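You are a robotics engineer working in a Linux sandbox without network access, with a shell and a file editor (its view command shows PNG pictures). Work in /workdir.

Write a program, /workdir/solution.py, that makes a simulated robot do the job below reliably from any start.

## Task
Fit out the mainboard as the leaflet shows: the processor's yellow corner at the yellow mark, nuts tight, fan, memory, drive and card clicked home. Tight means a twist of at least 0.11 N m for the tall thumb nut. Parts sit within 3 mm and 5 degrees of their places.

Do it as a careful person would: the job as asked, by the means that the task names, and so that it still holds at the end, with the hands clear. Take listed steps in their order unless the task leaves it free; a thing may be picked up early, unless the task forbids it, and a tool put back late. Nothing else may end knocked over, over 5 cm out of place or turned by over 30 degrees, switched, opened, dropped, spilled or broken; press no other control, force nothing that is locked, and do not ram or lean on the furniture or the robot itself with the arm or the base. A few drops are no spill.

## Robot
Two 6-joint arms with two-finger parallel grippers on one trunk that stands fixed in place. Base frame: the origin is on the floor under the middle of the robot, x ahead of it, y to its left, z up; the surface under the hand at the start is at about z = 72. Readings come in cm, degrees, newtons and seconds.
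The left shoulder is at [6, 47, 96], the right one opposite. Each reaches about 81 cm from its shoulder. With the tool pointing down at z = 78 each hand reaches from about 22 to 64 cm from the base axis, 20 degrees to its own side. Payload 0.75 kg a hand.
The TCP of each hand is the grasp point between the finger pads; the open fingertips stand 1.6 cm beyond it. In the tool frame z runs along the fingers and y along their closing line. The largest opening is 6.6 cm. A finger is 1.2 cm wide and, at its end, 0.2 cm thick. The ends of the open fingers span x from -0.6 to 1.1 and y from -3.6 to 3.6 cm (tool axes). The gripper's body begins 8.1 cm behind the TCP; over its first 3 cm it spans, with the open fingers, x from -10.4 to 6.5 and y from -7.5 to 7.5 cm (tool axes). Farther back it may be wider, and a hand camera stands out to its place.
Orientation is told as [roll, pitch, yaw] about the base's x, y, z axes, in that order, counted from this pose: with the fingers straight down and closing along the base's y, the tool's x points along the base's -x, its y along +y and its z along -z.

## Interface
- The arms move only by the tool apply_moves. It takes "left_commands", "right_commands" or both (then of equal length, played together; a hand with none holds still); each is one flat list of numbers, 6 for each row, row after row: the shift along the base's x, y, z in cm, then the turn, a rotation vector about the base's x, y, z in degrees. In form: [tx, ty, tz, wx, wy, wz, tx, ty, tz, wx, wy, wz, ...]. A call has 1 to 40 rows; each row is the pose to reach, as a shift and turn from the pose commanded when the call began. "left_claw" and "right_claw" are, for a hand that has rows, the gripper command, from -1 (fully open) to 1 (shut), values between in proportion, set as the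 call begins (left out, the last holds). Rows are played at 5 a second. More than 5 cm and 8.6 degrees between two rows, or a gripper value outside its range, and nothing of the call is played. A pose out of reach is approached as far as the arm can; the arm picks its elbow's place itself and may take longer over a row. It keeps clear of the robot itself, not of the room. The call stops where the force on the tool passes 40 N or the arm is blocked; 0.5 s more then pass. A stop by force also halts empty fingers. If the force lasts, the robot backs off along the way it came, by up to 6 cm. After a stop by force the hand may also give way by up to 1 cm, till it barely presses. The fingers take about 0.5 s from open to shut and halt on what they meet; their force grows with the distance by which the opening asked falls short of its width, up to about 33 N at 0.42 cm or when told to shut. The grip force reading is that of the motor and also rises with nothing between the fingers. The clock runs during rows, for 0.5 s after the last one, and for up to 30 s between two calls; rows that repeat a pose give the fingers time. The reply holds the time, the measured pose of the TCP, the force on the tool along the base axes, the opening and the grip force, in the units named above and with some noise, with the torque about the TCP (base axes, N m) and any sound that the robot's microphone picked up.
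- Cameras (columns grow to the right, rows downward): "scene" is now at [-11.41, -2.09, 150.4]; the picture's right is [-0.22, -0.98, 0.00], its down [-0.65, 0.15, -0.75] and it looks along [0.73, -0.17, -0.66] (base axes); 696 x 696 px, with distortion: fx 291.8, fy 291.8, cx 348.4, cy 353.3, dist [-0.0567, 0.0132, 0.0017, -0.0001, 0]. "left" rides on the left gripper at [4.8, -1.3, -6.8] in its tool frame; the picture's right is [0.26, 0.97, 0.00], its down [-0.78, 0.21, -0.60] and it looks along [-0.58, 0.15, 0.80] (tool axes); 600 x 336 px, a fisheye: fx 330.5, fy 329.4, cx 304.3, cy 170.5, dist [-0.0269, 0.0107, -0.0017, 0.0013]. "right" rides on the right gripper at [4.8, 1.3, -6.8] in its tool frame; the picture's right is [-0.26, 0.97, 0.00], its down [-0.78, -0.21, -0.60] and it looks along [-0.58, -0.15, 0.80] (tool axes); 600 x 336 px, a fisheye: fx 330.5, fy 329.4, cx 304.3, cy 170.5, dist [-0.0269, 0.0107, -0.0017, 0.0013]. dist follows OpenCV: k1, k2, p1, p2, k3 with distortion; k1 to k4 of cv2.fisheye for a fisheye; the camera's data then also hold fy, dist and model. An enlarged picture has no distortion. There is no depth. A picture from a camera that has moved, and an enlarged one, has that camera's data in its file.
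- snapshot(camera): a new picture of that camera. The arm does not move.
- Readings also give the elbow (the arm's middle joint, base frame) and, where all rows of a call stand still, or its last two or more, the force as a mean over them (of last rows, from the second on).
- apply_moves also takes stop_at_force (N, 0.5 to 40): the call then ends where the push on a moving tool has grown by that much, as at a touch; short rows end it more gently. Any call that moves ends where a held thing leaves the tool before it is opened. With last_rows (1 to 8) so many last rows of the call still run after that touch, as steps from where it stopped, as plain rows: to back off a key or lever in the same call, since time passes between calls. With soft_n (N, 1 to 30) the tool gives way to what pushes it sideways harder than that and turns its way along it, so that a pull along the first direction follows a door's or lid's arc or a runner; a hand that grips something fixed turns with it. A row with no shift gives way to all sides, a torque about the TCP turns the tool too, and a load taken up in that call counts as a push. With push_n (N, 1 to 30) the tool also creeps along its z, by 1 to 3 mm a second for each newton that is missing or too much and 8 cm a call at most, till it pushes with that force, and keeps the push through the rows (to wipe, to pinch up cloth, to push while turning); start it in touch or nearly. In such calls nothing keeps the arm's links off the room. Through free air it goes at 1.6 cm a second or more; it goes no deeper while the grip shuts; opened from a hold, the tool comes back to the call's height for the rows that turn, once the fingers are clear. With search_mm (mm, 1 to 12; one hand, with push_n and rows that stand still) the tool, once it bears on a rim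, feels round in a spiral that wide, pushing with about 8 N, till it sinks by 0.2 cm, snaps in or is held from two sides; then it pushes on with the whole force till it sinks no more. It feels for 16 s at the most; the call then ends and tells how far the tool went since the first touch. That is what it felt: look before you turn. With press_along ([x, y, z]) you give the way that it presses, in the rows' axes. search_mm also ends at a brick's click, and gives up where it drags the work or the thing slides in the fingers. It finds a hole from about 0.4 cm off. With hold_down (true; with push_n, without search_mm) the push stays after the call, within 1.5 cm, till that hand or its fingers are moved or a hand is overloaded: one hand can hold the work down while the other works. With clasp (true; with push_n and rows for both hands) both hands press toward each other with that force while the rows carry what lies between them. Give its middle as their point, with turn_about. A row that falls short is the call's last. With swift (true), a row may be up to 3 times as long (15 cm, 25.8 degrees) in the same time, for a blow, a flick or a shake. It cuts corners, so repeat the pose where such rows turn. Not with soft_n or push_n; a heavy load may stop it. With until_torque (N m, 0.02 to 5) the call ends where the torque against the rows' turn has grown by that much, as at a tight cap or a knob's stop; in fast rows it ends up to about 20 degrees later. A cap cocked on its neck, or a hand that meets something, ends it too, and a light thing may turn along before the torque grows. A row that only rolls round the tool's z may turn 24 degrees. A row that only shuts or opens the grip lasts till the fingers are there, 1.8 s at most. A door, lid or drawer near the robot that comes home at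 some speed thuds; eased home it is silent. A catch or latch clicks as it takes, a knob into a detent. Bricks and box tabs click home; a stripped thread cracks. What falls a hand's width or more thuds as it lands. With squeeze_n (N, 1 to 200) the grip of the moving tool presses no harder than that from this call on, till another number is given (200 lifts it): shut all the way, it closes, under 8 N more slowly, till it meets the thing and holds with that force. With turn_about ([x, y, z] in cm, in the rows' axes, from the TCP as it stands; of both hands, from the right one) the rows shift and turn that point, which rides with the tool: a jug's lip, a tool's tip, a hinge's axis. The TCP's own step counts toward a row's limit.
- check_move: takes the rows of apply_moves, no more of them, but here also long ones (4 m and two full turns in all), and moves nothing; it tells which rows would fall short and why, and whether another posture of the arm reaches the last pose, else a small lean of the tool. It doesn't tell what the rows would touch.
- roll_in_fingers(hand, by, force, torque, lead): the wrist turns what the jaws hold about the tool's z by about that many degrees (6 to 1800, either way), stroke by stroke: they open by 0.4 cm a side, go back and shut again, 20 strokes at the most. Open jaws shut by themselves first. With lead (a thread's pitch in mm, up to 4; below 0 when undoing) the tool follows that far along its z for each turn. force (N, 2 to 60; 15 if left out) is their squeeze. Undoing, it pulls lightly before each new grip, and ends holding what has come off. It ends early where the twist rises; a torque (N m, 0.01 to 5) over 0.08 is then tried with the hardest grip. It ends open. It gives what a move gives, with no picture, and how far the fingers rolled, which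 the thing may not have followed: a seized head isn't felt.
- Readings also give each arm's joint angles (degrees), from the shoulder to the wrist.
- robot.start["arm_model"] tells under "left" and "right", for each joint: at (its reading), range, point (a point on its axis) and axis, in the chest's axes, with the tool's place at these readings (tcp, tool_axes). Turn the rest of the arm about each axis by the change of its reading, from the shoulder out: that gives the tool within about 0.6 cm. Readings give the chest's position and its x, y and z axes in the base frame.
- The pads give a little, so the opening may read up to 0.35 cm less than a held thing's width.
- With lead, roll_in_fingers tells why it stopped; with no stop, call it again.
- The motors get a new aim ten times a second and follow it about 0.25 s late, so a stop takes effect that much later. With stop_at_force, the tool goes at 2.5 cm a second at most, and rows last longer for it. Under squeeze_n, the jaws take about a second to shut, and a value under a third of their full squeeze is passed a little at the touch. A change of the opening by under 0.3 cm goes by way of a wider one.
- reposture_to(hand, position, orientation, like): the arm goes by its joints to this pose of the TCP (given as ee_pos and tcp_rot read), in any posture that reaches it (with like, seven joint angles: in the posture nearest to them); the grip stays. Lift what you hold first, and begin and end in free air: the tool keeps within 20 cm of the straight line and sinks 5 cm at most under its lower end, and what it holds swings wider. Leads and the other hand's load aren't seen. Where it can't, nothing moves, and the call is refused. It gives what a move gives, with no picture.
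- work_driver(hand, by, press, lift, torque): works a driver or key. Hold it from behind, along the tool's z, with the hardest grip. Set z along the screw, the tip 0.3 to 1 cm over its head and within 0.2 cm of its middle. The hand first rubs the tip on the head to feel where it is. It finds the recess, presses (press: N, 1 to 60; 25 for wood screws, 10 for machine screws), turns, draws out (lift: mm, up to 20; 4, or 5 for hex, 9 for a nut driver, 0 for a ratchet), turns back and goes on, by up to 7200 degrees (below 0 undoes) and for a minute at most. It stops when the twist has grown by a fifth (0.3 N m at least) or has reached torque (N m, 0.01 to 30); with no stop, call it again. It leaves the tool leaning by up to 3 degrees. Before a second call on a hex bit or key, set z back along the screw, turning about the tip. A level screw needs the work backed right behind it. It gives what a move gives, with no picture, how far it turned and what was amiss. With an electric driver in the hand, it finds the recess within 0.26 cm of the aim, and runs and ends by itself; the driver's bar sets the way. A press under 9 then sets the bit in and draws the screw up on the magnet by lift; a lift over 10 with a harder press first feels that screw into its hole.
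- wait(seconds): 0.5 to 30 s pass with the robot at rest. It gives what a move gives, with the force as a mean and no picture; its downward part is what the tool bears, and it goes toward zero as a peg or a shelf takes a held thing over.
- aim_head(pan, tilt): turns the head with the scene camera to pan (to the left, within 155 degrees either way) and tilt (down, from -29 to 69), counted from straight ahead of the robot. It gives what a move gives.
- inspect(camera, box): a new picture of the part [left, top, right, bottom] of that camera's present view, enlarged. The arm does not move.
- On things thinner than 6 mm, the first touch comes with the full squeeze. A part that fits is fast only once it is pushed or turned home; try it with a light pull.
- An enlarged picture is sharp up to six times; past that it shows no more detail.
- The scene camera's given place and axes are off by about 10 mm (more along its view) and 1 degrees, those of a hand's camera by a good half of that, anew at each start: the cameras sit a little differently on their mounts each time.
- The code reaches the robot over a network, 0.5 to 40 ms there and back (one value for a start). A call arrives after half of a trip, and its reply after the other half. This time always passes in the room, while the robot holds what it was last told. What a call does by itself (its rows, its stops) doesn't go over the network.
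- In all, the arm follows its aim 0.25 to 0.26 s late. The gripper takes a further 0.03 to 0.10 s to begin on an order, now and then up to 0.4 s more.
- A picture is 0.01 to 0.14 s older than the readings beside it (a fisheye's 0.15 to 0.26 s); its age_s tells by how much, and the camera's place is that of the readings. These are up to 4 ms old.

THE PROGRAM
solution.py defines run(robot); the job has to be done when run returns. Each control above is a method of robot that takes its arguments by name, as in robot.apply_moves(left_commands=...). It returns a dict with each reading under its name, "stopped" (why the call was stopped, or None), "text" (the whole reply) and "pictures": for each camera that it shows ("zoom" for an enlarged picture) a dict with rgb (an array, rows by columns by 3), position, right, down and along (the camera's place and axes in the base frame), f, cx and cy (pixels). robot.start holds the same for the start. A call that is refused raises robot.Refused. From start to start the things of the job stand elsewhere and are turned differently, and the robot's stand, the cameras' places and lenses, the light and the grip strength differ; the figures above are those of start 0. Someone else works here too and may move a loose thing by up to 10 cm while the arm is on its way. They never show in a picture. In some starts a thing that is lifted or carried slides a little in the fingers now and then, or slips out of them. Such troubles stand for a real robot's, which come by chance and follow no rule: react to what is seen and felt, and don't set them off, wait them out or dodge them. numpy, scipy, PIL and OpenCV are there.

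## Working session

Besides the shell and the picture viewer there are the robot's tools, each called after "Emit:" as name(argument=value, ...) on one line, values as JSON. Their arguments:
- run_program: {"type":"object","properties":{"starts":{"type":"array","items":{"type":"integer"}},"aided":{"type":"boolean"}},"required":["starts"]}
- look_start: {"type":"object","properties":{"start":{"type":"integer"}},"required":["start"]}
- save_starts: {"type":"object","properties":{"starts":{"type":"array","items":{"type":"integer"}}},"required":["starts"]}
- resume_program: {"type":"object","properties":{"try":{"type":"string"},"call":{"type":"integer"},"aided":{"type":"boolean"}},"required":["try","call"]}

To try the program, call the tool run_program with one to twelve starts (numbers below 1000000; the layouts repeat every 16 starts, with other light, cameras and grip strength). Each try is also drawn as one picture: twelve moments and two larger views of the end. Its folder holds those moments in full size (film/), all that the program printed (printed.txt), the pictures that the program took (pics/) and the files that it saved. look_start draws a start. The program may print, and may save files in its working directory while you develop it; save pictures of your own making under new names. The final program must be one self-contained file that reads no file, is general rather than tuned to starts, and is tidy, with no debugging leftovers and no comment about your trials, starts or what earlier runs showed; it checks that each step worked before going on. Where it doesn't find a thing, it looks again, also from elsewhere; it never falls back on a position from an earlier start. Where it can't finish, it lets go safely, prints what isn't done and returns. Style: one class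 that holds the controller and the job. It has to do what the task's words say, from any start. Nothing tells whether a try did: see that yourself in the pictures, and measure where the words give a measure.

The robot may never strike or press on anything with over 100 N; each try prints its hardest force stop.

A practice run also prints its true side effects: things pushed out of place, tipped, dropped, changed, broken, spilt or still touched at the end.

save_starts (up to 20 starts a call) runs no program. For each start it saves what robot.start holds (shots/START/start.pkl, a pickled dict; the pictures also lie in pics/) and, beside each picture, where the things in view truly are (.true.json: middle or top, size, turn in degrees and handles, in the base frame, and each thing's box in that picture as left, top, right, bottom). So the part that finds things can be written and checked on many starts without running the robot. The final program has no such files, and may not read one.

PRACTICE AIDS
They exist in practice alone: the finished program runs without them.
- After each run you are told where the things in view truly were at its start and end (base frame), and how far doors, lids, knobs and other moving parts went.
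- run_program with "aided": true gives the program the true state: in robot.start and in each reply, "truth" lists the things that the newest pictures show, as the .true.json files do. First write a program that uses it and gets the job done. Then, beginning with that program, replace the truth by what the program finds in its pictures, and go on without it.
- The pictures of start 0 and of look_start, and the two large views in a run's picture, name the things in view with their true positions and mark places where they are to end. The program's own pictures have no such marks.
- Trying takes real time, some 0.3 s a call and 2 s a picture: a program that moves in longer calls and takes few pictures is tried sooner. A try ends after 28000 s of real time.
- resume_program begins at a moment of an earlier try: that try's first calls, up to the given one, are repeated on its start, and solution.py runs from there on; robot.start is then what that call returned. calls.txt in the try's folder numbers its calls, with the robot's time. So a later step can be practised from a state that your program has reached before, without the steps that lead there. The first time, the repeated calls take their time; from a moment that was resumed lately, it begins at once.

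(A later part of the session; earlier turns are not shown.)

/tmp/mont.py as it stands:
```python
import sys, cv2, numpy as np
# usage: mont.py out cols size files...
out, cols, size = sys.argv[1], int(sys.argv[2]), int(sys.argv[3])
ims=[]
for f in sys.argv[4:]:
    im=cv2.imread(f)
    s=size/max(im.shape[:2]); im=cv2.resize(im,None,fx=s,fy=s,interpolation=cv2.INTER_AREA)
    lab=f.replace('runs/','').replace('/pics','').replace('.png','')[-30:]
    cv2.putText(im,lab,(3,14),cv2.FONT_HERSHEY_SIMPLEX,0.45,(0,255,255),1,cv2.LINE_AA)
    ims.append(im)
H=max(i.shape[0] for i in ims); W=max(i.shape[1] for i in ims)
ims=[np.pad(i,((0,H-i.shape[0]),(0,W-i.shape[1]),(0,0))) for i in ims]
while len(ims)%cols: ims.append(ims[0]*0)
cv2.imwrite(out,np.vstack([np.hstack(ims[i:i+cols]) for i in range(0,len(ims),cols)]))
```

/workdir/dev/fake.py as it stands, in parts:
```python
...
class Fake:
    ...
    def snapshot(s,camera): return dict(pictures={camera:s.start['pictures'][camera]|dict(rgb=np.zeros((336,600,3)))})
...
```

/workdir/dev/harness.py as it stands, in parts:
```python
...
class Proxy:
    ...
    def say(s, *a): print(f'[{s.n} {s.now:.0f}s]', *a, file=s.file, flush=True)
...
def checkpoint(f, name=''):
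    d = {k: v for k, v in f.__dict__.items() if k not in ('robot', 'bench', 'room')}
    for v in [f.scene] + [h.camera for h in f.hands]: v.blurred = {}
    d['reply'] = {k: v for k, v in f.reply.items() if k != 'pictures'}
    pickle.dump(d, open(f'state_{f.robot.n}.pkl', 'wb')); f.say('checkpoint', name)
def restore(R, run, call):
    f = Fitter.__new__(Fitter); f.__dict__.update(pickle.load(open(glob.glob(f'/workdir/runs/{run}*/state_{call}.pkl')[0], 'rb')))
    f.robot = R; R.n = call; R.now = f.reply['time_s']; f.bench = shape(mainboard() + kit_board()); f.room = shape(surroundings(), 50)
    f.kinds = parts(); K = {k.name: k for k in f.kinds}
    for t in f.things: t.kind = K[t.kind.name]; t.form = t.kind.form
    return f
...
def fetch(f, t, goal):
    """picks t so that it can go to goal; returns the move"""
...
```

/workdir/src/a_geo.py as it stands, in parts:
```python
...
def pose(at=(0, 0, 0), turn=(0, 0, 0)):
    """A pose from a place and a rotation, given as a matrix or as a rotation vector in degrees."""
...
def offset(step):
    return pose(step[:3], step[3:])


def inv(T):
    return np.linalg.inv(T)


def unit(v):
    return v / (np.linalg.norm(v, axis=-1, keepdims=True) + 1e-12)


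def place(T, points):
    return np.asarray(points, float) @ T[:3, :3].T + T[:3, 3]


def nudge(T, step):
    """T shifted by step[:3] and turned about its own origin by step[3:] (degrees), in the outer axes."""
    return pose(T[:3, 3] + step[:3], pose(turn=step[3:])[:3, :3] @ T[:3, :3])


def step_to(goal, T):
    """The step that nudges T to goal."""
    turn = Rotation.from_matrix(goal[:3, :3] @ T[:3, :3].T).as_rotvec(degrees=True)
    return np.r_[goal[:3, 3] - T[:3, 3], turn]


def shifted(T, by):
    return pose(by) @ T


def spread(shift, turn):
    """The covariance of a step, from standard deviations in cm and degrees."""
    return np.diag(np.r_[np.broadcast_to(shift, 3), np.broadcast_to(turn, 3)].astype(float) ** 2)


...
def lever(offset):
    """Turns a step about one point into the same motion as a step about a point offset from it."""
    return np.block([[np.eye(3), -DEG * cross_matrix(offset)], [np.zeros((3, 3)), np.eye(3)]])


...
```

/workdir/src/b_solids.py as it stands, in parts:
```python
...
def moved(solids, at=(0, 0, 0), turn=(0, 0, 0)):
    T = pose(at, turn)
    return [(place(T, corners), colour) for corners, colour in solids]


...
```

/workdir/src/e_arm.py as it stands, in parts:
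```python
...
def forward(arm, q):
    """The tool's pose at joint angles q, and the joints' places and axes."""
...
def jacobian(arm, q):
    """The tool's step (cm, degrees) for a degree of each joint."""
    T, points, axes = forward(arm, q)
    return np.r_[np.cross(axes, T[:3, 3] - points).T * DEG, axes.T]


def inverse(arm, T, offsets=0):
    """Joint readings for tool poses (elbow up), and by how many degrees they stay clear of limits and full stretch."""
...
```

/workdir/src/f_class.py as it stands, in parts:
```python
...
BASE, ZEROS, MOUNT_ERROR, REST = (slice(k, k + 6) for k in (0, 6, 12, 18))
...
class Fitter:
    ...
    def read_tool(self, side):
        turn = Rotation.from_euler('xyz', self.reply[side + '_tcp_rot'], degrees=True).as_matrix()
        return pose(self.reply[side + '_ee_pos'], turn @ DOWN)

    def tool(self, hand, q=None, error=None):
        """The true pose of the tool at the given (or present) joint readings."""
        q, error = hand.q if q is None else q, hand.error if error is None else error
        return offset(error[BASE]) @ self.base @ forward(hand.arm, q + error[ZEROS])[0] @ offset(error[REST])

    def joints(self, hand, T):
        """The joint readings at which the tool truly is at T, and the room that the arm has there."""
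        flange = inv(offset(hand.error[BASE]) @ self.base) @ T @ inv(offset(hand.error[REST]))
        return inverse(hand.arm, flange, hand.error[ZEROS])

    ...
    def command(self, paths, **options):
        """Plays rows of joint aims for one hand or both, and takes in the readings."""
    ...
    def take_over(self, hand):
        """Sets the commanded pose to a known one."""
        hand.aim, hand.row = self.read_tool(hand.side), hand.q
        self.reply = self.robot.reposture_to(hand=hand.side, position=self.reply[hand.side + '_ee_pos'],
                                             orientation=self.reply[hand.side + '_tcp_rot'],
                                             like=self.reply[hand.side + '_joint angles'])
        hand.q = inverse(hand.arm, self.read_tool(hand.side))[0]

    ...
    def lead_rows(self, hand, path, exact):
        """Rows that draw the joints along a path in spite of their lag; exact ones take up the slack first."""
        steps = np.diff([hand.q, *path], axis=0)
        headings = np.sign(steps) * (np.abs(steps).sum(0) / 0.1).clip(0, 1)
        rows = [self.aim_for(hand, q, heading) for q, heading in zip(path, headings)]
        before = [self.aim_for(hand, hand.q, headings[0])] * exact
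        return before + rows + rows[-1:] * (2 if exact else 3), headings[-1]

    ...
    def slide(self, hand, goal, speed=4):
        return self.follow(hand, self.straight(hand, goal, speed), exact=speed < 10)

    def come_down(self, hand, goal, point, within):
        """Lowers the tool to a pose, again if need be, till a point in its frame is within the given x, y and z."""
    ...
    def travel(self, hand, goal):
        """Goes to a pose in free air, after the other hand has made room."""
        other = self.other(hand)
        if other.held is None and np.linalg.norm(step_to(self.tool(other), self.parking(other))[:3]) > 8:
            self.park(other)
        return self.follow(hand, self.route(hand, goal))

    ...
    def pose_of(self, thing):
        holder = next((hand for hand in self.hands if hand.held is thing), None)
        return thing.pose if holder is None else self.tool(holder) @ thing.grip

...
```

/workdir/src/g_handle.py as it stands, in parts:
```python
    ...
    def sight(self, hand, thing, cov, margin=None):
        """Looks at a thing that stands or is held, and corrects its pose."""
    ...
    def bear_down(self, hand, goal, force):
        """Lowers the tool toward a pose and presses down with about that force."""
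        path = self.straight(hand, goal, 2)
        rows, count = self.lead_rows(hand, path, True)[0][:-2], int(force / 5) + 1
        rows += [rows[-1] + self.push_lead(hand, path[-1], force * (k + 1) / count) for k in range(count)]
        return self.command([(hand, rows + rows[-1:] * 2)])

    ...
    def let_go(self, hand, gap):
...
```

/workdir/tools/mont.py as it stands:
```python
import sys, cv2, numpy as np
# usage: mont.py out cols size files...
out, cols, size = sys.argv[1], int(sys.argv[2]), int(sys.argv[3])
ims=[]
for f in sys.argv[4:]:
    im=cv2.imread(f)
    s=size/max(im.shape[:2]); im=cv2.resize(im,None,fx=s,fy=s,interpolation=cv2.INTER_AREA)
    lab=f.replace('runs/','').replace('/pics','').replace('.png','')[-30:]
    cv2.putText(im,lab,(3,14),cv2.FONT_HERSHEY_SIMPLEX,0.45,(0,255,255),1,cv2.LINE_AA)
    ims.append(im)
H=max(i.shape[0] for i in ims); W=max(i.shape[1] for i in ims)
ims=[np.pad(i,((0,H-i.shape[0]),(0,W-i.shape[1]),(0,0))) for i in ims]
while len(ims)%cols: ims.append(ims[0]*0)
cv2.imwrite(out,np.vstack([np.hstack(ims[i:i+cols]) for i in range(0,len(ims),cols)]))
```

```bash
cd /workdir; cat runs/016*/log.txt | cut -c1-220 | tail -n +14
```

```text
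[54 107s] sight heatsink False 0.71 1284 [ 0.02  0.06  0.06  0.86  0.14 -0.01]
[54 107s] tip in part [0.02 0.05 1.01]
[55 115s]     follow 0 33 miss [ 0.   -0.08  0.02] dq [ 0.09  0.2  -0.45 -0.14  0.24  0.25] [ 1.  1.  1.  1. -1. -1.] lag [-1.1  -0.05 -0.01 -0.09  1.06  0.33  2.72]
[56 115s] learn 0.77 6649 [-0.02 -0.03 -0.07 -0.11  0.06 -0.01]
[56 115s] sight heatsink True 0.75 1114 [ 0.01  0.02 -0.29  1.12 -0.55 -0.11]
[57 118s]     follow 1 2 miss [ 0.11 -0.   -0.13] dq [-0.02  0.28 -0.3  -0.2  -0.01  0.06] [-1. -1.  1.  1. -1. -1.] lag [-1.24  0.06  0.12 -0.02  1.12  0.33  2.6 ]
[58 118s] learn 0.74 4893 [-0.02  0.05 -0.02  0.07  0.24 -0.01]
[58 118s] sight heatsink True 0.71 1310 [-0.    0.    0.    0.01  0.08 -0.01]
[59 120s]     follow 1 1 miss [-0.05  0.05  0.23] dq [-0.06 -0.27  0.09  0.19  0.29 -0.12] [-0.4  1.   1.   1.  -1.  -1. ] lag [-1.11  0.02  0.05 -0.13  1.2   0.33  2.72]
[59 120s] settled [ 0.06 -0.05 -0.23  0.04 -0.2   0.05]
[59 120s] checkpoint lined
[60 123s] down [ 0.01 -0.    0.18 -0.06  0.01 -0.07] [7.0, -9.4, 8.5]
[60 123s] checkpoint down
[61 139s] apply_moves ['the left tool went since the first touch: [0.1, -0.13, -0.16]']
[61 139s] search [-0.07  0.15  0.31  1.07 -0.28  0.23] [11.1, -17.3, 6.3]
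[64 143s]     follow 1 4 miss [ 0.37  0.32 -0.49] dq [-0.74  0.13  0.82  0.95 -1.08 -1.9 ] [ 0. -1. -1. -1.  1.  1.] lag [-1.42 -0.11 -0.1   0.07  1.28  0.31  2.26]
[65 143s] learn 0.59 3984 [-0.02  0.07 -0.14 -0.15  0.41  0.  ]
[65 143s] sight heatsink True 0.79 1322 [-0.    0.14  0.04  1.32 -1.09  0.34]
[65 143s] put [-0.06  0.01  0.27 -0.25  0.81 -0.1 ]
[65 143s] checkpoint put
[65 143s] nut [-7.8 15.5  1.2] [5.6  5.3  4.67] left 10 0.9313863144484907 True
[65 143s] nut [-7.8 15.5  1.2] [ 5.6  -2.5   4.67] left 25 2.5485997478115894 True
[65 143s] nut [-7.8 15.5  1.2] [-0.4   5.3   4.67] left 5 0.5692636429408298 True
[65 143s] nut [-7.8 15.5  1.2] [-0.4  -2.5   4.67] left 15 1.3732728247748396 True
[65 143s] nut [-15.1  22.    0. ] [5.6  5.3  4.67] left 10 0.9674998558646126 True
[65 143s] nut [-15.1  22.    0. ] [ 5.6  -2.5   4.67] left 25 2.5488456333322755 True
[65 143s] nut [-15.1  22.    0. ] [-0.4   5.3   4.67] left 5 0.6673513024927761 True
[65 143s] nut [-15.1  22.    0. ] [-0.4  -2.5   4.67] left 15 1.3650484854890002 True
[65 143s] nut [-8.7 28.9  1.2] [5.6  5.3  4.67] left 10 0.9499269876187354 True
[65 143s] nut [-8.7 28.9  1.2] [ 5.6  -2.5   4.67] left 25 2.5264109487531083 True
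[65 143s] nut [-8.7 28.9  1.2] [-0.4   5.3   4.67] left 5 0.6508404121050778 True
[65 143s] nut [-8.7 28.9  1.2] [-0.4  -2.5   4.67] left 15 1.3503902761268605 True
[65 143s] nut [-7.3 40.1  0. ] [5.6  5.3  4.67] left 10 1.0228041732794904 True
[65 143s] nut [-7.3 40.1  0. ] [ 5.6  -2.5   4.67] left 25 2.5360606590163908 True
[65 143s] nut [-7.3 40.1  0. ] [-0.4   5.3   4.67] left 10 0.7876458794224979 True
[65 143s] nut [-7.3 40.1  0. ] [-0.4  -2.5   4.67] left 15 1.3940115663432633 True
```

```bash
cd /workdir; cat > solution.py <<'E'
exec(open('/workdir/dev/harness.py').read())
def run(robot):
    R=Proxy(robot); f=restore(R,'016',65)
    try:
        for h in f.hands:
            h.lag=LAG.copy(); h.lag_doubt=np.diag(LAG_DOUBT**2); q=h.q; f.take_over(h)
        f.things[1].pose=f.kinds[1].places[0]
        kind=f.kinds[2]
        t=[t for t in f.things if t.kind is kind][0]
        m=fetch(f,t,kind.places[2]); h=m.hand
        f.bear_down(h,shifted(m.to,.5*Z)@inv(t.grip),1); f.say('down',step_to(m.to,f.pose_of(t)),f.reply[h.side+'_force']); checkpoint(f,'down')
        f.sight(h,t,spread(.1,3),2); f.say('seen',step_to(m.to,f.pose_of(t)))
        f.bear_down(h,shifted(m.to,0*Z)@inv(t.grip),1); f.say('down',step_to(m.to,f.pose_of(t)),f.reply[h.side+'_force']); checkpoint(f,'down')
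        f.sight(h,t,spread(.1,3),2); f.say('seen',step_to(m.to,f.pose_of(t)))
        f.let_go(h,m.grasp.gap); f.sight(h,t,spread(.2,3),2); f.say('put',step_to(m.to,t.pose)); checkpoint(f,'put')
    except Exception: traceback.print_exc()
E
```

```text
(no output)
```

Emit:
resume_program(try="016_start3", call=65, aided=true)

```text
start 3: the program ran to its end; ended at 180 s after 24 calls; force stops 0; side effects: none; picture: runs/017_start3/film.png
truly, at the start (base frame, cm): processor middle [37.0, 16.0, 74.4], turned -90.0 degrees; finned heatsink middle [45.8, 36.6, 74.5], turned -30.0 degrees; tall thumb nut middle [32.5, 12.5, 75.1], turned 167.0 degrees; tall thumb nut middle [25.2, 19.0, 73.9], turned 167.0 degrees; tall thumb nut middle [31.6, 25.9, 75.1], turned 144.0 degrees; tall thumb nut middle [33.0, 37.1, 73.9], turned -74.0 degrees; white heatsink fan middle [45.5, 16.0, 73.9], turned -90.0 degrees; red memory stick middle [29.9, -26.5, 75.0], turned 180.0 degrees; red memory stick middle [34.9, -26.5, 75.0], turned 180.0 degrees; plug-in drive middle [32.5, -38.0, 75.0], turned -90.0 degrees; graphics card middle [43.8, -27.0, 76.7], turned -90.0 degrees; test mainboard middle [40.3, -3.0, 75.6], turned -90.0 degrees; blue kit board middle [38.5, -3.0, 73.2], turned -90.0 degrees; mainboard leaflet middle [64.3, 7.6, 85.7], turned -89.0 degrees
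truly, at the end (base frame, cm): finned heatsink middle [42.5, -1.2, 77.5], turned 91.0 degrees; tall thumb nut middle [39.4, 2.5, 78.8], turned -71.0 degrees; tall thumb nut middle [25.2, 19.0, 73.9], turned 167.0 degrees; tall thumb nut middle [31.6, 25.9, 75.1], turned 144.0 degrees; tall thumb nut middle [33.0, 37.1, 73.9], turned -74.0 degrees; white heatsink fan middle [45.5, 16.0, 73.9], turned -90.0 degrees; red memory stick middle [29.9, -26.5, 75.0], turned 180.0 degrees; red memory stick middle [34.9, -26.5, 75.0], turned 180.0 degrees; plug-in drive middle [32.5, -38.0, 75.0], turned -90.0 degrees; graphics card middle [43.8, -27.0, 76.7], turned -90.0 degrees; test mainboard middle [40.0, -2.8, 75.6], turned -89.0 degrees; blue kit board middle [38.5, -3.0, 73.2], turned -90.0 degrees; mainboard leaflet middle [64.3, 7.6, 85.7], turned -89.0 degrees; laptop battery middle [28.0, -64.0, 72.8], turned -89.0 degrees; solid state drive middle [37.0, -60.0, 72.7], turned -92.0 degrees; blue parts tray middle [32.5, -71.0, 72.9], turned -90.0 degrees
```

```bash
cd /workdir; cat runs/017*/log.txt | cut -c1-120 ; python3 tools/mont.py view/m.png 4 450 runs/017_start3/ov_*.jpg
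```

```text
[67 143s] nut left -5 True
[69 154s]     follow 0 40 miss [-0.29  0.32 -0.91] dq [-0.07  1.11  0.19  0.24 -0.04 -0.17] [ 1. -1.  1. -1. -1. -1.] la
[70 154s] learn 0.59 2122 [-0.46  0.16 -0.09 -0.01 -0.09  1.25]
[70 154s] sight nut True 0.83 154 [ 0.44 -0.11 -0.33  0.57  0.85  0.61]
[71 156s]     follow 1 2 miss [-0.1   0.19 -0.21] dq [ 0.01  0.1   0.35 -0.11 -0.17 -0.13] [ 1.  1. -1.  1. -1.  1.] lag
[72 156s] sight nut False 0.58 313 [ 0.13  0.05  0.25  0.02 -1.1   2.2 ]
[73 158s]     follow 1 2 miss [ 0.02  0.05 -0.05] dq [-0.01  0.18 -0.21 -0.15  0.32 -0.1 ] [ 1.  1.  1. -1. -1.  1.] lag
[73 158s] at grasp [-0.02 -0.05  0.05 -0.28 -0.09  0.2 ]
[74 159s] gap 1.51 23.0
[75 161s]     follow 1 4 miss [ 0.08 -0.13 -0.01] dq [-0.07  0.15 -0.26  0.22 -0.03 -0.28] [-0. -1. -1. -1.  1.  1.] lag
[76 161s] sight nut False 0.55 335 [ 0.03 -0.02  0.03 -0.49 -0.06 -0.79]
[76 161s] tip in part [-0.   -0.04  2.72]
[77 167s]     follow 0 19 miss [ 0.01  0.14 -0.09] dq [-0.04  0.03  0.11 -0.16  0.12 -0.04] [ 1.  1. -1. -1.  1.  1.] la
[78 167s] learn 0.74 3096 [-0.23  0.27  0.11 -0.29  0.25  0.97]
[78 167s] sight nut True 0.57 334 [-0.04 -0.02 -0.13 -0.21  0.76 -2.31]
[79 169s]     follow 1 2 miss [ 0.07  0.09 -0.42] dq [-0.07  0.37  0.15 -0.11 -0.39  0.14] [ 1. -1.  1. -1. -1.  1.] lag
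[80 169s] learn 0.68 1284 [ 0.02 -0.01 -0.03  0.   -0.1   0.2 ]
[80 169s] sight nut True 0.55 330 [ 0.01  0.01  0.    0.21 -0.17  0.32]
[81 172s]     follow 1 1 miss [ 0.04 -0.05  0.16] dq [ 0.07 -0.2   0.08 -0.22 -0.15  0.42] [ 0.2  1.   1.   1.  -1.  -1.
[81 172s] settled [-0.06  0.06 -0.16  0.13  0.29 -0.28]
[81 172s] checkpoint lined
[82 174s] down [ 0.08 -0.03 -0.2  -0.18 -0.2  -0.26] [-5.5, 8.1, -0.1]
[82 174s] checkpoint down
[83 174s] learn 0.74 1268 [-0.06  0.01 -0.02  0.1   0.06  0.1 ]
[83 174s] sight nut True 0.51 345 [ 0.06 -0.08 -0.04  0.19  0.03 -1.76]
[83 174s] seen [-0.01  0.02 -0.17 -0.26 -0.18  1.51]
[84 176s] down [-0.05  0.05 -0.19  0.25  0.05  0.09] [12.4, -14.6, -4.3]
[84 176s] checkpoint down
[85 176s] learn 0.75 1233 [-0.    0.02  0.01  0.03  0.04  0.05]
[85 176s] sight nut True 0.53 350 [-0.01  0.02 -0.01  0.52  0.32  0.48]
[85 176s] seen [-0.02  0.03 -0.17 -0.23 -0.24 -0.43]
[88 180s]     follow 1 3 miss [-0.03 -0.08  0.15] dq [ 0.01 -0.23  0.16  0.17 -0.22 -0.02] [-0.  -1.  -1.  -0.2  1.   0.
[89 180s] learn 0.69 930 [0.01 0.03 0.03 0.03 0.01 0.13]
[89 180s] sight nut True 0.65 334 [-0.01  0.01  0.03 -0.11 -0.19 -2.58]
[89 180s] put [-0.01  0.01 -0.19 -0.12 -0.05  2.16]
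[89 180s] checkpoint put
```

View /workdir/view/m.png

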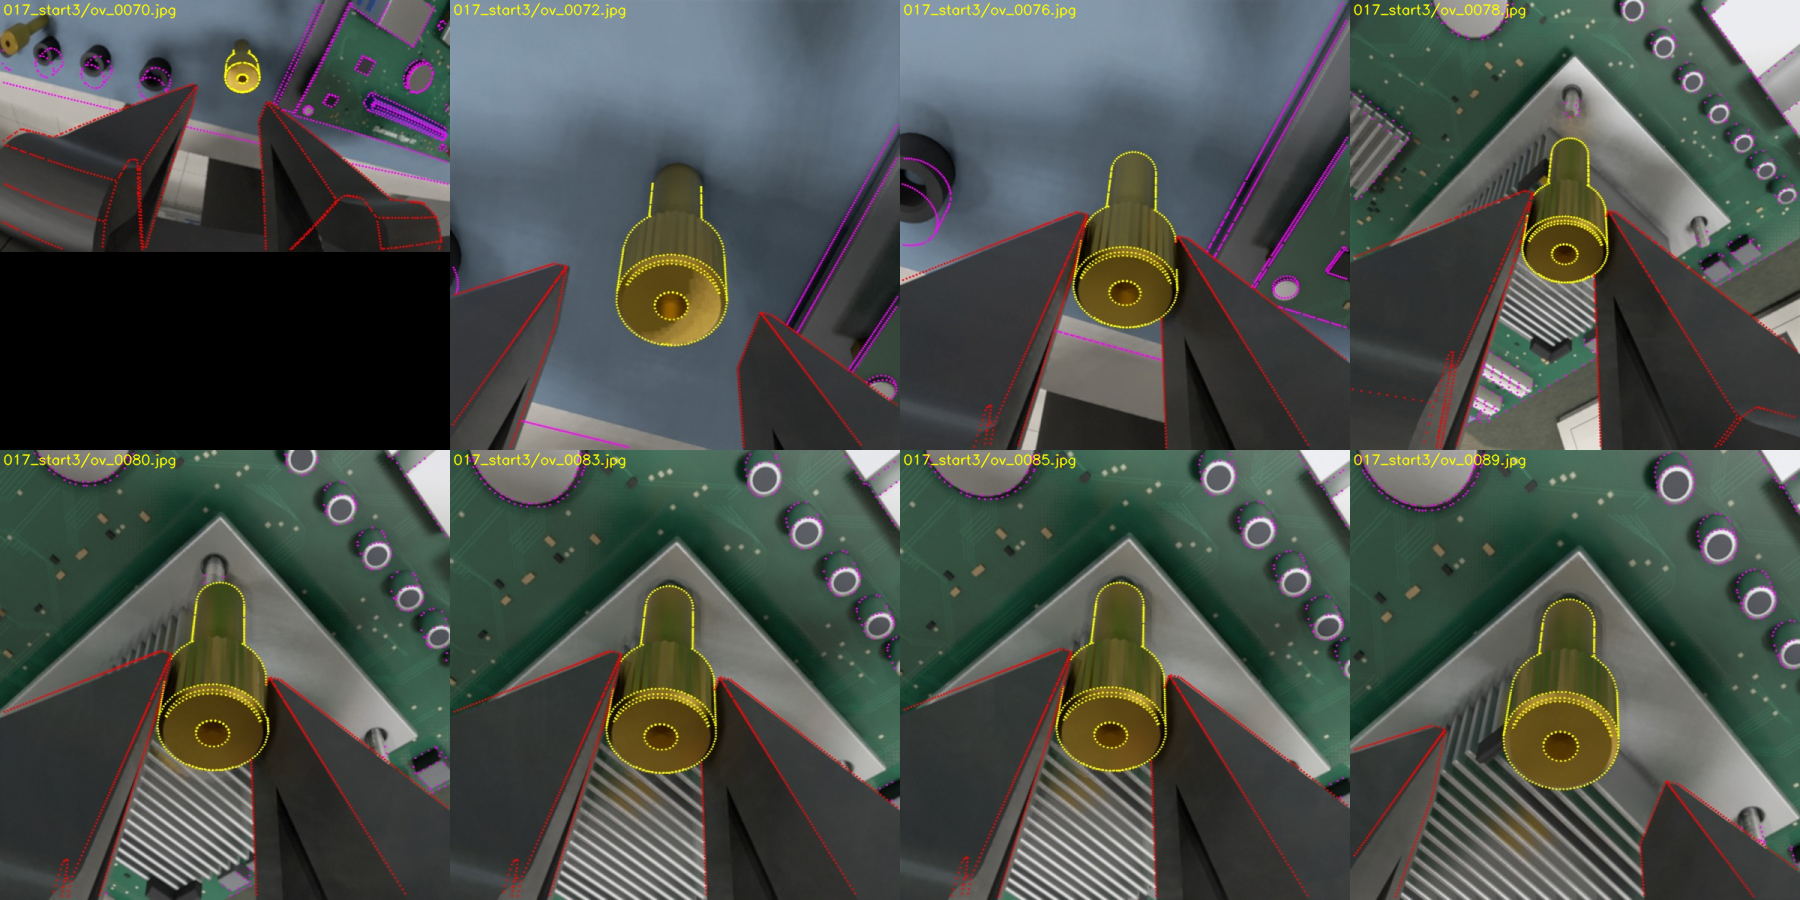

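```bash
cd /workdir; cat > solution.py <<'E'
exec(open('/workdir/dev/harness.py').read())
def run(robot):
    R=Proxy(robot); f=restore(R,'017',89); h=f.left; t=f.things[2]
    try:
        f.sight(h,t,spread(.3,3),2); f.say(t.pose[:3,3])
        T=f.tool(h); y=unit(T[:3,1]*[1,1,0]); G=pose(t.pose[:3,3]+(2.9+1.5)*Z,np.c_[np.cross(y,-Z),y,-Z])
        f.say('joints',f.joints(h,G))
        f.come_down(h,shifted(G,1.5*Z),1.5*Z,(.2,.2,1)); f.come_down(h,G,1.5*Z,(.1,.1,.2)); checkpoint(f,'at nut')
        for k in range(4):
            f.reply=R.roll_in_fingers(hand='left',by=360,force=15,torque=0.15,lead=0.7)
            f.say(f.reply['text'].replace('\n',' | ')[:100],{k:v for k,v in f.reply.items() if k.startswith('left') or k=='stopped'})
            h.q=inverse(h.arm,f.read_tool('left'))[0]; h.gap=f.reply['left_finger_gap']
            f.say('tip',place(f.tool(h),1.5*Z)-t.pose[:3,3])
            f.sight(h,t,spread(.2,3),2); f.say(t.pose[:3,3])
            tr=R.snapshot(camera='left')['truth']; f.say([(x['name'],x['centre'],x['yaw']) for x in tr if x['name'] in ('tall thumb nut','test mainboard')])
    except Exception: traceback.print_exc()
E
```

```text
(no output)
```

Emit:
resume_program(try="017_start3", call=89, aided=true)

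```text
start 3: the program ran to its end; ended at 319 s after 19 calls; force stops 0; side effects: mb nut0 is still touched; picture: runs/018_start3/film.png
truly, at the start (base frame, cm): processor middle [37.0, 16.0, 74.4], turned -90.0 degrees; finned heatsink middle [45.8, 36.6, 74.5], turned -30.0 degrees; tall thumb nut middle [32.5, 12.5, 75.1], turned 167.0 degrees; tall thumb nut middle [25.2, 19.0, 73.9], turned 167.0 degrees; tall thumb nut middle [31.6, 25.9, 75.1], turned 144.0 degrees; tall thumb nut middle [33.0, 37.1, 73.9], turned -74.0 degrees; white heatsink fan middle [45.5, 16.0, 73.9], turned -90.0 degrees; red memory stick middle [29.9, -26.5, 75.0], turned 180.0 degrees; red memory stick middle [34.9, -26.5, 75.0], turned 180.0 degrees; plug-in drive middle [32.5, -38.0, 75.0], turned -90.0 degrees; graphics card middle [43.8, -27.0, 76.7], turned -90.0 degrees; test mainboard middle [40.3, -3.0, 75.6], turned -90.0 degrees; blue kit board middle [38.5, -3.0, 73.2], turned -90.0 degrees; mainboard leaflet middle [64.3, 7.6, 85.7], turned -89.0 degrees
truly, at the end (base frame, cm): finned heatsink middle [42.6, -1.2, 77.5], turned 91.0 degrees; tall thumb nut middle [39.4, 2.5, 78.8], turned 130.0 degrees; tall thumb nut middle [25.2, 19.0, 73.9], turned 167.0 degrees; tall thumb nut middle [31.6, 25.9, 75.1], turned 144.0 degrees; tall thumb nut middle [33.0, 37.1, 73.9], turned -74.0 degrees; white heatsink fan middle [45.5, 16.0, 73.9], turned -90.0 degrees; red memory stick middle [29.9, -26.5, 75.0], turned 180.0 degrees; red memory stick middle [34.9, -26.5, 75.0], turned 180.0 degrees; plug-in drive middle [32.5, -38.0, 75.0], turned -90.0 degrees; graphics card middle [43.8, -27.0, 76.7], turned -90.0 degrees; test mainboard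 middle [40.0, -2.8, 75.6], turned -89.0 degrees; blue kit board middle [38.5, -3.0, 73.2], turned -90.0 degrees; mainboard leaflet middle [64.3, 7.6, 85.7], turned -89.0 degrees; laptop battery middle [28.0, -64.0, 72.8], turned -89.0 degrees; solid state drive middle [37.0, -60.0, 72.7], turned -92.0 degrees; blue parts tray middle [32.5, -71.0, 72.9], turned -90.0 degrees
```

```bash
cd /workdir; cat runs/018*/log.txt | cut -c1-620 
```

```text
[90 180s] learn 0.76 1073 [ 0.16 -0.05  0.09 -0.17 -0.21  0.13]
[90 180s] sight nut True 0.63 332 [-0.02 -0.03 -0.03 -0.16 -0.05 -2.05]
[90 180s] [-0.42  5.25  4.83]
[90 180s] joints (array([54.39, 50.25, 57.29, -1.74, 70.03, -5.16]), np.float64(19.74961058041545))
[91 183s]     follow 1 1 miss [-0.13 -0.02  0.13] dq [ 0.09 -0.16  0.04  0.07  0.2   0.36] [ 1.  1. -1. -1.  1.  1.] lag [-1.16 -0.33  0.04  0.13  1.31  0.33  2.16]
[92 185s]     follow 1 3 miss [-0.07  0.16 -0.41] dq [ 0.    0.53 -0.2  -0.09  0.33 -0.23] [-0.9  1.   1.  -0.7 -1.  -1. ] lag [-1.4  -0.35  0.03  0.06  1.27  0.28  1.95]
[93 187s]     follow 1 2 miss [ 0.03 -0.1   0.05] dq [ 0.04 -0.   -0.1  -0.   -0.12  0.16] [-0.  -1.  -1.   0.9  1.   1. ] lag [-1.37 -0.31  0.04  0.1   1.26  0.27  2.07]
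[94 188s]     follow 1 1 miss [-0.05  0.05  0.17] dq [ 0.03 -0.24  0.13 -0.04  0.18  0.08] [-0.4  1.   1.   0.  -1.  -1. ] lag [-1.31 -0.35  0.04  0.05  1.29  0.27  1.93]
[95 190s]     follow 1 1 miss [ 0.01 -0.03 -0.18] dq [ 0.02  0.17  0.03 -0.02 -0.24 -0.05] [-0.3 -1.  -1.   0.4  1.  -0.8] lag [-1.37 -0.34  0.04  0.1   1.33  0.26  2.01]
[96 191s]     follow 1 1 miss [ 0.01 -0.03 -0.06] dq [ 0.01 -0.01  0.14 -0.02 -0.26 -0.03] [-0.2  1.   1.   0.2 -1.   0.5] lag [-1.38 -0.34  0.04  0.14  1.32  0.26  2.07]
[96 191s] checkpoint at nut
[97 225s] roll_in_fingers ['fingers rolled: 153.0', 'strokes: 5', 'stopped: the arm has no room for the strokes']
[97 225s] time_s: 225.1 | left_ee_pos: [38.94, 1.72, 81.24] | left_tcp_rot: [-2.5, 3.0, 128.6] | left_force: [ {'stopped': 'the arm has no room for the strokes', 'left_ee_pos': [38.94, 1.72, 81.24], 'left_tcp_rot': [-2.5, 3.0, 128.6], 'left_force': [5.8, -4.7, 1.0], 'left_wrist_torque': [0.14, 0.23, 0.08], 'left_finger_gap': 1.51, 'left_grip_force': 14.3, 'left_joint angles': [54.9, 49.4, 0.0, 59.8, -2.9, 67.9, -175.4], 'left_elbow': [21.38, 25.15, 111.04]}
[97 225s] tip [-0.43  0.45  2.5 ]
[98 225s] learn 0.68 1351 [-0.14  0.21 -0.01  0.03 -0.1   1.03]
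[98 225s] sight nut True 0.49 327 [-0.    0.02  0.06  0.18 -0.42  1.08]
[98 225s] [-0.42  5.28  4.89]
[99 225s] [('tall thumb nut', [39.4, 2.5, 78.8], 141.0), ('tall thumb nut', [25.2, 19.0, 73.9], 167.0), ('tall thumb nut', [31.6, 25.9, 75.1], 144.0), ('tall thumb nut', [33.0, 37.1, 73.9], -74.0), ('test mainboard', [40.0, -2.7, 75.6], -89.0)]
[100 258s] roll_in_fingers ['fingers rolled: 3.0', 'strokes: 3', 'stopped: the arm has no room for the strokes']
[100 258s] time_s: 258.3 | left_ee_pos: [38.75, 1.86, 80.68] | left_tcp_rot: [-3.5, 3.1, 127.9] | left_force: [ {'stopped': 'the arm has no room for the strokes', 'left_ee_pos': [38.75, 1.86, 80.68], 'left_tcp_rot': [-3.5, 3.1, 127.9], 'left_force': [-1.6, 4.8, -0.4], 'left_wrist_torque': [-0.38, -0.07, -0.06], 'left_finger_gap': 1.51, 'left_grip_force': 14.2, 'left_joint angles': [55.4, 49.2, 0.0, 61.2, -4.0, 66.6, -175.2], 'left_elbow': [20.99, 25.37, 111.21]}
[100 258s] tip [-0.25  0.29  2.01]
[101 258s] learn 0.71 1743 [-0.01 -0.01  0.    0.03 -0.2   0.1 ]
[101 258s] sight nut True 0.46 330 [ 0.01  0.01 -0.01 -0.17  0.13  0.55]
[101 258s] [-0.41  5.28  4.88]
[102 258s] [('tall thumb nut', [39.4, 2.5, 78.8], 141.0), ('tall thumb nut', [25.2, 19.0, 73.9], 167.0), ('tall thumb nut', [31.6, 25.9, 75.1], 144.0), ('tall thumb nut', [33.0, 37.1, 73.9], -74.0), ('test mainboard', [40.0, -2.7, 75.6], -89.0)]
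[103 294s] roll_in_fingers ['fingers rolled: 3.0', 'strokes: 3', 'stopped: the arm has no room for the strokes']
[103 294s] time_s: 293.5 | left_ee_pos: [38.33, 1.88, 80.3] | left_tcp_rot: [-1.1, 3.6, 152.4] | left_force: [1 {'stopped': 'the arm has no room for the strokes', 'left_ee_pos': [38.33, 1.88, 80.3], 'left_tcp_rot': [-1.1, 3.6, 152.4], 'left_force': [1.3, -0.2, 1.1], 'left_wrist_torque': [-0.08, -0.16, 0.06], 'left_finger_gap': 1.48, 'left_grip_force': 15.2, 'left_joint angles': [55.3, 49.2, 0.0, 62.1, -2.9, 66.0, -151.1], 'left_elbow': [20.99, 25.37, 111.21]}
[103 294s] tip [-0.64  0.43  1.65]
[104 294s] learn 0.66 2014 [-0.07  0.12 -0.   -0.02 -0.13  0.39]
[104 294s] sight nut True 0.48 331 [-0.01 -0.01 -0.04  0.24  0.03  2.82]
[104 294s] [-0.42  5.28  4.84]
[105 294s] [('tall thumb nut', [39.4, 2.5, 78.8], 140.0), ('tall thumb nut', [25.2, 19.0, 73.9], 167.0), ('tall thumb nut', [31.6, 25.9, 75.1], 144.0), ('tall thumb nut', [33.0, 37.1, 73.9], -74.0), ('test mainboard', [40.0, -2.8, 75.6], -89.0)]
[106 318s] roll_in_fingers ['fingers rolled: 14.0', 'strokes: 3', 'stopped: the arm has no room for the strokes']
[106 318s] time_s: 318.0 | left_ee_pos: [38.39, 2.27, 79.89] | left_tcp_rot: [-3.5, 2.5, 127.8] | left_force: [ {'stopped': 'the arm has no room for the strokes', 'left_ee_pos': [38.39, 2.27, 79.89], 'left_tcp_rot': [-3.5, 2.5, 127.8], 'left_force': [3.6, -1.3, 0.6], 'left_wrist_torque': [-0.05, 0.19, 0.03], 'left_finger_gap': 1.3, 'left_grip_force': 13.9, 'left_joint angles': [55.4, 49.2, 0.0, 62.9, -4.0, 65.6, -175.1], 'left_elbow': [20.99, 25.37, 111.21]}
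[106 318s] tip [-0.65  0.68  1.27]
[107 318s] learn 0.66 2007 [-0.07  0.05 -0.    0.05 -0.2   0.52]
[107 318s] sight nut True 0.46 334 [ 0.03 -0.01  0.07 -0.1  -0.12  2.49]
[107 318s] [-0.39  5.27  4.92]
[108 318s] [('tall thumb nut', [39.4, 2.5, 78.8], 130.0), ('tall thumb nut', [25.2, 19.0, 73.9], 167.0), ('tall thumb nut', [31.6, 25.9, 75.1], 144.0), ('tall thumb nut', [33.0, 37.1, 73.9], -74.0), ('test mainboard', [40.0, -2.8, 75.6], -89.0)]
```

```bash
cd /workdir; cat > solution.py <<'E'
exec(open('/workdir/dev/harness.py').read())
def run(robot):
    R=Proxy(robot); f=restore(R,'018',96); h=f.left; t=f.things[2]
    def tr():
        x=[x for x in R.snapshot(camera='left')['truth'] if x['name'] in ('tall thumb nut','test mainboard')]
        return [(a['centre'],a['yaw']) for a in (x[0],x[-1])], x[0]
    def rows(a,b,step,wait):
        base=h.row.copy(); n=int(abs(b-a)/step)+1
        return [np.r_[base[:5],v] for v in [a]*wait+list(np.linspace(a,b,n+1)[1:])]
    try:
        f.say(tr())
        for k in range(9):
            h.gap=2.8; f.command([(h,rows(h.row[5],150,23,2))],squeeze_n=12); f.say('back',h.q,place(f.tool(h),1.5*Z)-t.pose[:3,3])
            h.gap=0; ok=f.command([(h,rows(150,-150,23,5))],until_torque=0.15); f.say('turn',h.q,place(f.tool(h),1.5*Z)-t.pose[:3,3],f.reply['left_wrist_torque'],f.reply['left_finger_gap'],f.reply['left_grip_force'])
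            f.say(tr()[0]); checkpoint(f)
            if not ok: break
    except Exception: traceback.print_exc()
E
```

```text
(no output)
```

Emit:
resume_program(try="018_start3", call=96, aided=true)

```text
start 3: the program ran to its end; ended at 225 s after 13 calls; force stops 0; side effects: none; picture: runs/019_start3/film.png
truly, at the start (base frame, cm): processor middle [37.0, 16.0, 74.4], turned -90.0 degrees; finned heatsink middle [45.8, 36.6, 74.5], turned -30.0 degrees; tall thumb nut middle [32.5, 12.5, 75.1], turned 167.0 degrees; tall thumb nut middle [25.2, 19.0, 73.9], turned 167.0 degrees; tall thumb nut middle [31.6, 25.9, 75.1], turned 144.0 degrees; tall thumb nut middle [33.0, 37.1, 73.9], turned -74.0 degrees; white heatsink fan middle [45.5, 16.0, 73.9], turned -90.0 degrees; red memory stick middle [29.9, -26.5, 75.0], turned 180.0 degrees; red memory stick middle [34.9, -26.5, 75.0], turned 180.0 degrees; plug-in drive middle [32.5, -38.0, 75.0], turned -90.0 degrees; graphics card middle [43.8, -27.0, 76.7], turned -90.0 degrees; test mainboard middle [40.3, -3.0, 75.6], turned -90.0 degrees; blue kit board middle [38.5, -3.0, 73.2], turned -90.0 degrees; mainboard leaflet middle [64.3, 7.6, 85.7], turned -89.0 degrees
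truly, at the end (base frame, cm): finned heatsink middle [42.4, -1.2, 77.5], turned 91.0 degrees; tall thumb nut middle [39.4, 2.6, 78.7], turned -176.0 degrees; tall thumb nut middle [25.2, 19.0, 73.9], turned 167.0 degrees; tall thumb nut middle [31.6, 25.9, 75.1], turned 144.0 degrees; tall thumb nut middle [33.0, 37.1, 73.9], turned -74.0 degrees; white heatsink fan middle [45.5, 16.0, 73.9], turned -90.0 degrees; red memory stick middle [29.9, -26.5, 75.0], turned 180.0 degrees; red memory stick middle [34.9, -26.5, 75.0], turned 180.0 degrees; plug-in drive middle [32.5, -38.0, 75.0], turned -90.0 degrees; graphics card middle [43.8, -27.0, 76.7], turned -90.0 degrees; test mainboard middle [39.9, -2.7, 75.6], turned -89.0 degrees; blue kit board middle [38.5, -3.0, 73.2], turned -90.0 degrees; mainboard leaflet middle [64.3, 7.6, 85.7], turned -89.0 degrees; laptop battery middle [28.0, -64.0, 72.8], turned -89.0 degrees; solid state drive middle [37.0, -60.0, 72.7], turned -92.0 degrees; blue parts tray middle [32.5, -71.0, 72.9], turned -90.0 degrees
```

```bash
cd /workdir; cat runs/019*/log.txt | cut -c1-420
```

```text
[97 191s] ([([39.4, 2.5, 78.8], -71.0), ([40.0, -2.8, 75.6], -89.0)], {'name': 'tall thumb nut', 'centre': [39.4, 2.5, 78.8], 'size': [1.6, 1.6, 3.8], 'yaw': -71.0, 'tilt': 0, 'foot_top_z': [76.9, 80.7]})
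[98 194s] back [ 54.44  50.26  57.47  -1.9   69.81 149.69] [-0.08  0.29  2.8 ]
[99 199s] turn [  54.57   50.19   57.68   -1.79   70.23 -149.24] [-0.47  0.32  2.76] [-0.19, -0.21, -0.01] 1.49 10.5
[100 199s] [([39.4, 2.5, 78.8], -4.0), ([40.0, -2.8, 75.6], -89.0)]
[100 199s] checkpoint 
[101 203s] back [ 54.47  50.23  56.92  -1.64  70.4  149.22] [-0.13  0.15  3.1 ]
[102 208s] turn [  54.2    50.13   57.28   -1.93   69.49 -149.17] [0.15 0.14 3.02] [0.25, -0.03, 0.05] 1.35 10.0
[103 208s] [([39.4, 2.6, 78.8], 83.0), ([39.9, -2.7, 75.6], -89.0)]
[103 208s] checkpoint 
[104 212s] back [ 54.37  50.06  57.22  -1.65  70.27 149.43] [-0.09  0.26  3.11]
[105 217s] turn [  54.4    49.99   57.49   -1.67   70.43 -149.16] [-0.33  0.32  3.05] [0.08, 0.1, -0.01] 1.48 10.9
[106 217s] [([39.4, 2.6, 78.7], 147.0), ([39.9, -2.7, 75.6], -89.0)]
[106 217s] checkpoint 
[107 221s] back [ 54.42  50.11  57.13  -1.73  70.25 149.3 ] [-0.08  0.22  3.11]
[108 225s] apply_moves ['stopped in row 12 (left hand): the held thing left the tool; the commanded pose is now the measured one']
[108 225s] turn [55.23 50.1  56.88 -0.57 70.31 54.87] [-0.86 -0.7   3.25] [0.03, -0.07, -0.05] 0.03 18.3
[109 225s] [([39.4, 2.6, 78.7], -176.0), ([39.9, -2.7, 75.6], -89.0)]
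[109 225s] checkpoint 
```

```bash
cd /workdir; python3 - <<'E'
def sub(f,a,b,n=1):
    s=open(f).read(); assert a in s,(f,a); open(f,'w').write(s.replace(a,b) if n==0 else s.replace(a,b,n))
sub('src/f_class.py',"return offset(error[BASE]) @ self.base @ forward(hand.arm, q + error[ZEROS])[0] @ offset(error[REST])","return offset(error[BASE]) @ self.base @ nudge(forward(hand.arm, q + error[ZEROS])[0], error[REST])")
sub('src/f_class.py',"flange = inv(offset(hand.error[BASE]) @ self.base) @ T @ inv(offset(hand.error[REST]))","flange = nudge(inv(offset(hand.error[BASE]) @ self.base) @ T, -hand.error[REST])")
sub('src/a_geo.py',"    return pose(T[:3, 3] + step[:3], pose(turn=step[3:])[:3, :3] @ T[:3, :3])","""    moved = pose(turn=step[3:]) @ T
    moved[..., :3, 3] = T[..., :3, 3] + step[:3]
    return moved""")
s=open('src/g_handle.py').read()
s+='''
    def swivel(self, hand, point, angle, step, wait, **options):
        """Rolls the last joint to an angle, while the wrist keeps the fingertips on the upright through a point."""
        path = np.tile(hand.q, (int(abs(angle - hand.q[5]) / step) + 2, 1))
        path[:, 5] = np.linspace(hand.q[5], angle, len(path))
        for q in path:
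            T = self.tool(hand, q)
            slopes = (lever(T[:3, :3] @ TIP) @ jacobian(hand.arm, q))[:2, 3:5]
            q[3:5] += np.linalg.solve(slopes, (point - place(T, TIP))[:2])
        rows = self.lead_rows(hand, path, False)[0]
        return self.command([(hand, rows[:1] * wait + rows[1:-2])], swift=step > 8, **options)
'''
open('src/g_handle.py','w').write(s)
E
cat > solution.py <<'E'
exec(open('/workdir/dev/harness.py').read())
def run(robot):
    R=Proxy(robot); f=restore(R,'018',96); h=f.left; t=f.things[2]
    def tr():
        x=[x for x in R.snapshot(camera='left')['truth'] if x['name'] in ('tall thumb nut','test mainboard')]
        return [(a['centre'],a['yaw']) for a in (x[0],x[-1])]
    try:
        f.slide(h,shifted(f.tool(h),2*Z)); h.error[REST]=0; h.doubt[REST,REST]+=spread(.2,.3); h.doubt[BASE,BASE]+=spread(.2,(0,0,.5))
        out=unit((t.pose[:3,3]-place(f.base,h.arm.shoulder))*[1,1,0]); z=place(pose(turn=25*np.cross(out,Z)),-Z); y=np.cross(Z,out)
        G=pose((0,0,0),np.c_[np.cross(y,z),y,z]); f.say(z)
        def at(): return shifted(G,t.pose[:3,3]+2.9*Z-place(G,TIP))
        f.travel(h,shifted(at(),2*Z)); f.sight(h,t,spread(.3,2),3)
        h.gap=2.5; f.swivel(h,t.pose[:3,3],150,22,1); G=pose((0,0,0),f.tool(h)[:3,:3]); f.sight(h,t,spread(.2,2),3); f.say(t.pose[:3,3])
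        f.come_down(h,at(),TIP,(.2,.2,.15)); checkpoint(f,'at nut'); p=t.pose[:3,3]
        for k in range(9):
            h.gap=0; ok=f.swivel(h,p,-150,22,5,until_torque=0.15,squeeze_n=12); f.say('turn',h.q,place(f.tool(h),TIP)-p,f.reply['left_wrist_torque'],f.reply['left_finger_gap'],f.reply['left_grip_force'])
            f.say(tr()); checkpoint(f)
            h.gap=2.5; f.swivel(h,p,150,22,3); f.say('back',h.q,place(f.tool(h),TIP)-p)
    except Exception: traceback.print_exc()
E
```

```text
(no output)
```

Emit:
resume_program(try="018_start3", call=96, aided=true)

```text
start 3: the program ran to its end; ended at 297 s after 35 calls; force stops 0; side effects: none; picture: runs/020_start3/film.png
truly, at the start (base frame, cm): processor middle [37.0, 16.0, 74.4], turned -90.0 degrees; finned heatsink middle [45.8, 36.6, 74.5], turned -30.0 degrees; tall thumb nut middle [32.5, 12.5, 75.1], turned 167.0 degrees; tall thumb nut middle [25.2, 19.0, 73.9], turned 167.0 degrees; tall thumb nut middle [31.6, 25.9, 75.1], turned 144.0 degrees; tall thumb nut middle [33.0, 37.1, 73.9], turned -74.0 degrees; white heatsink fan middle [45.5, 16.0, 73.9], turned -90.0 degrees; red memory stick middle [29.9, -26.5, 75.0], turned 180.0 degrees; red memory stick middle [34.9, -26.5, 75.0], turned 180.0 degrees; plug-in drive middle [32.5, -38.0, 75.0], turned -90.0 degrees; graphics card middle [43.8, -27.0, 76.7], turned -90.0 degrees; test mainboard middle [40.3, -3.0, 75.6], turned -90.0 degrees; blue kit board middle [38.5, -3.0, 73.2], turned -90.0 degrees; mainboard leaflet middle [64.3, 7.6, 85.7], turned -89.0 degrees
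truly, at the end (base frame, cm): finned heatsink middle [42.5, -1.2, 77.5], turned 91.0 degrees; tall thumb nut middle [39.4, 2.6, 78.7], turned 14.0 degrees; tall thumb nut middle [25.2, 19.0, 73.9], turned 167.0 degrees; tall thumb nut middle [31.6, 25.9, 75.1], turned 144.0 degrees; tall thumb nut middle [33.0, 37.1, 73.9], turned -74.0 degrees; white heatsink fan middle [45.5, 16.0, 73.9], turned -90.0 degrees; red memory stick middle [29.9, -26.5, 75.0], turned 180.0 degrees; red memory stick middle [34.9, -26.5, 75.0], turned 180.0 degrees; plug-in drive middle [32.5, -38.0, 75.0], turned -90.0 degrees; graphics card middle [43.8, -27.0, 76.7], turned -90.0 degrees; test mainboard middle [40.0, -2.7, 75.6], turned -89.0 degrees; blue kit board middle [38.5, -3.0, 73.2], turned -90.0 degrees; mainboard leaflet middle [64.3, 7.6, 85.7], turned -89.0 degrees; laptop battery middle [28.0, -64.0, 72.8], turned -89.0 degrees; solid state drive middle [37.0, -60.0, 72.7], turned -92.0 degrees; blue parts tray middle [32.5, -71.0, 72.9], turned -90.0 degrees
```

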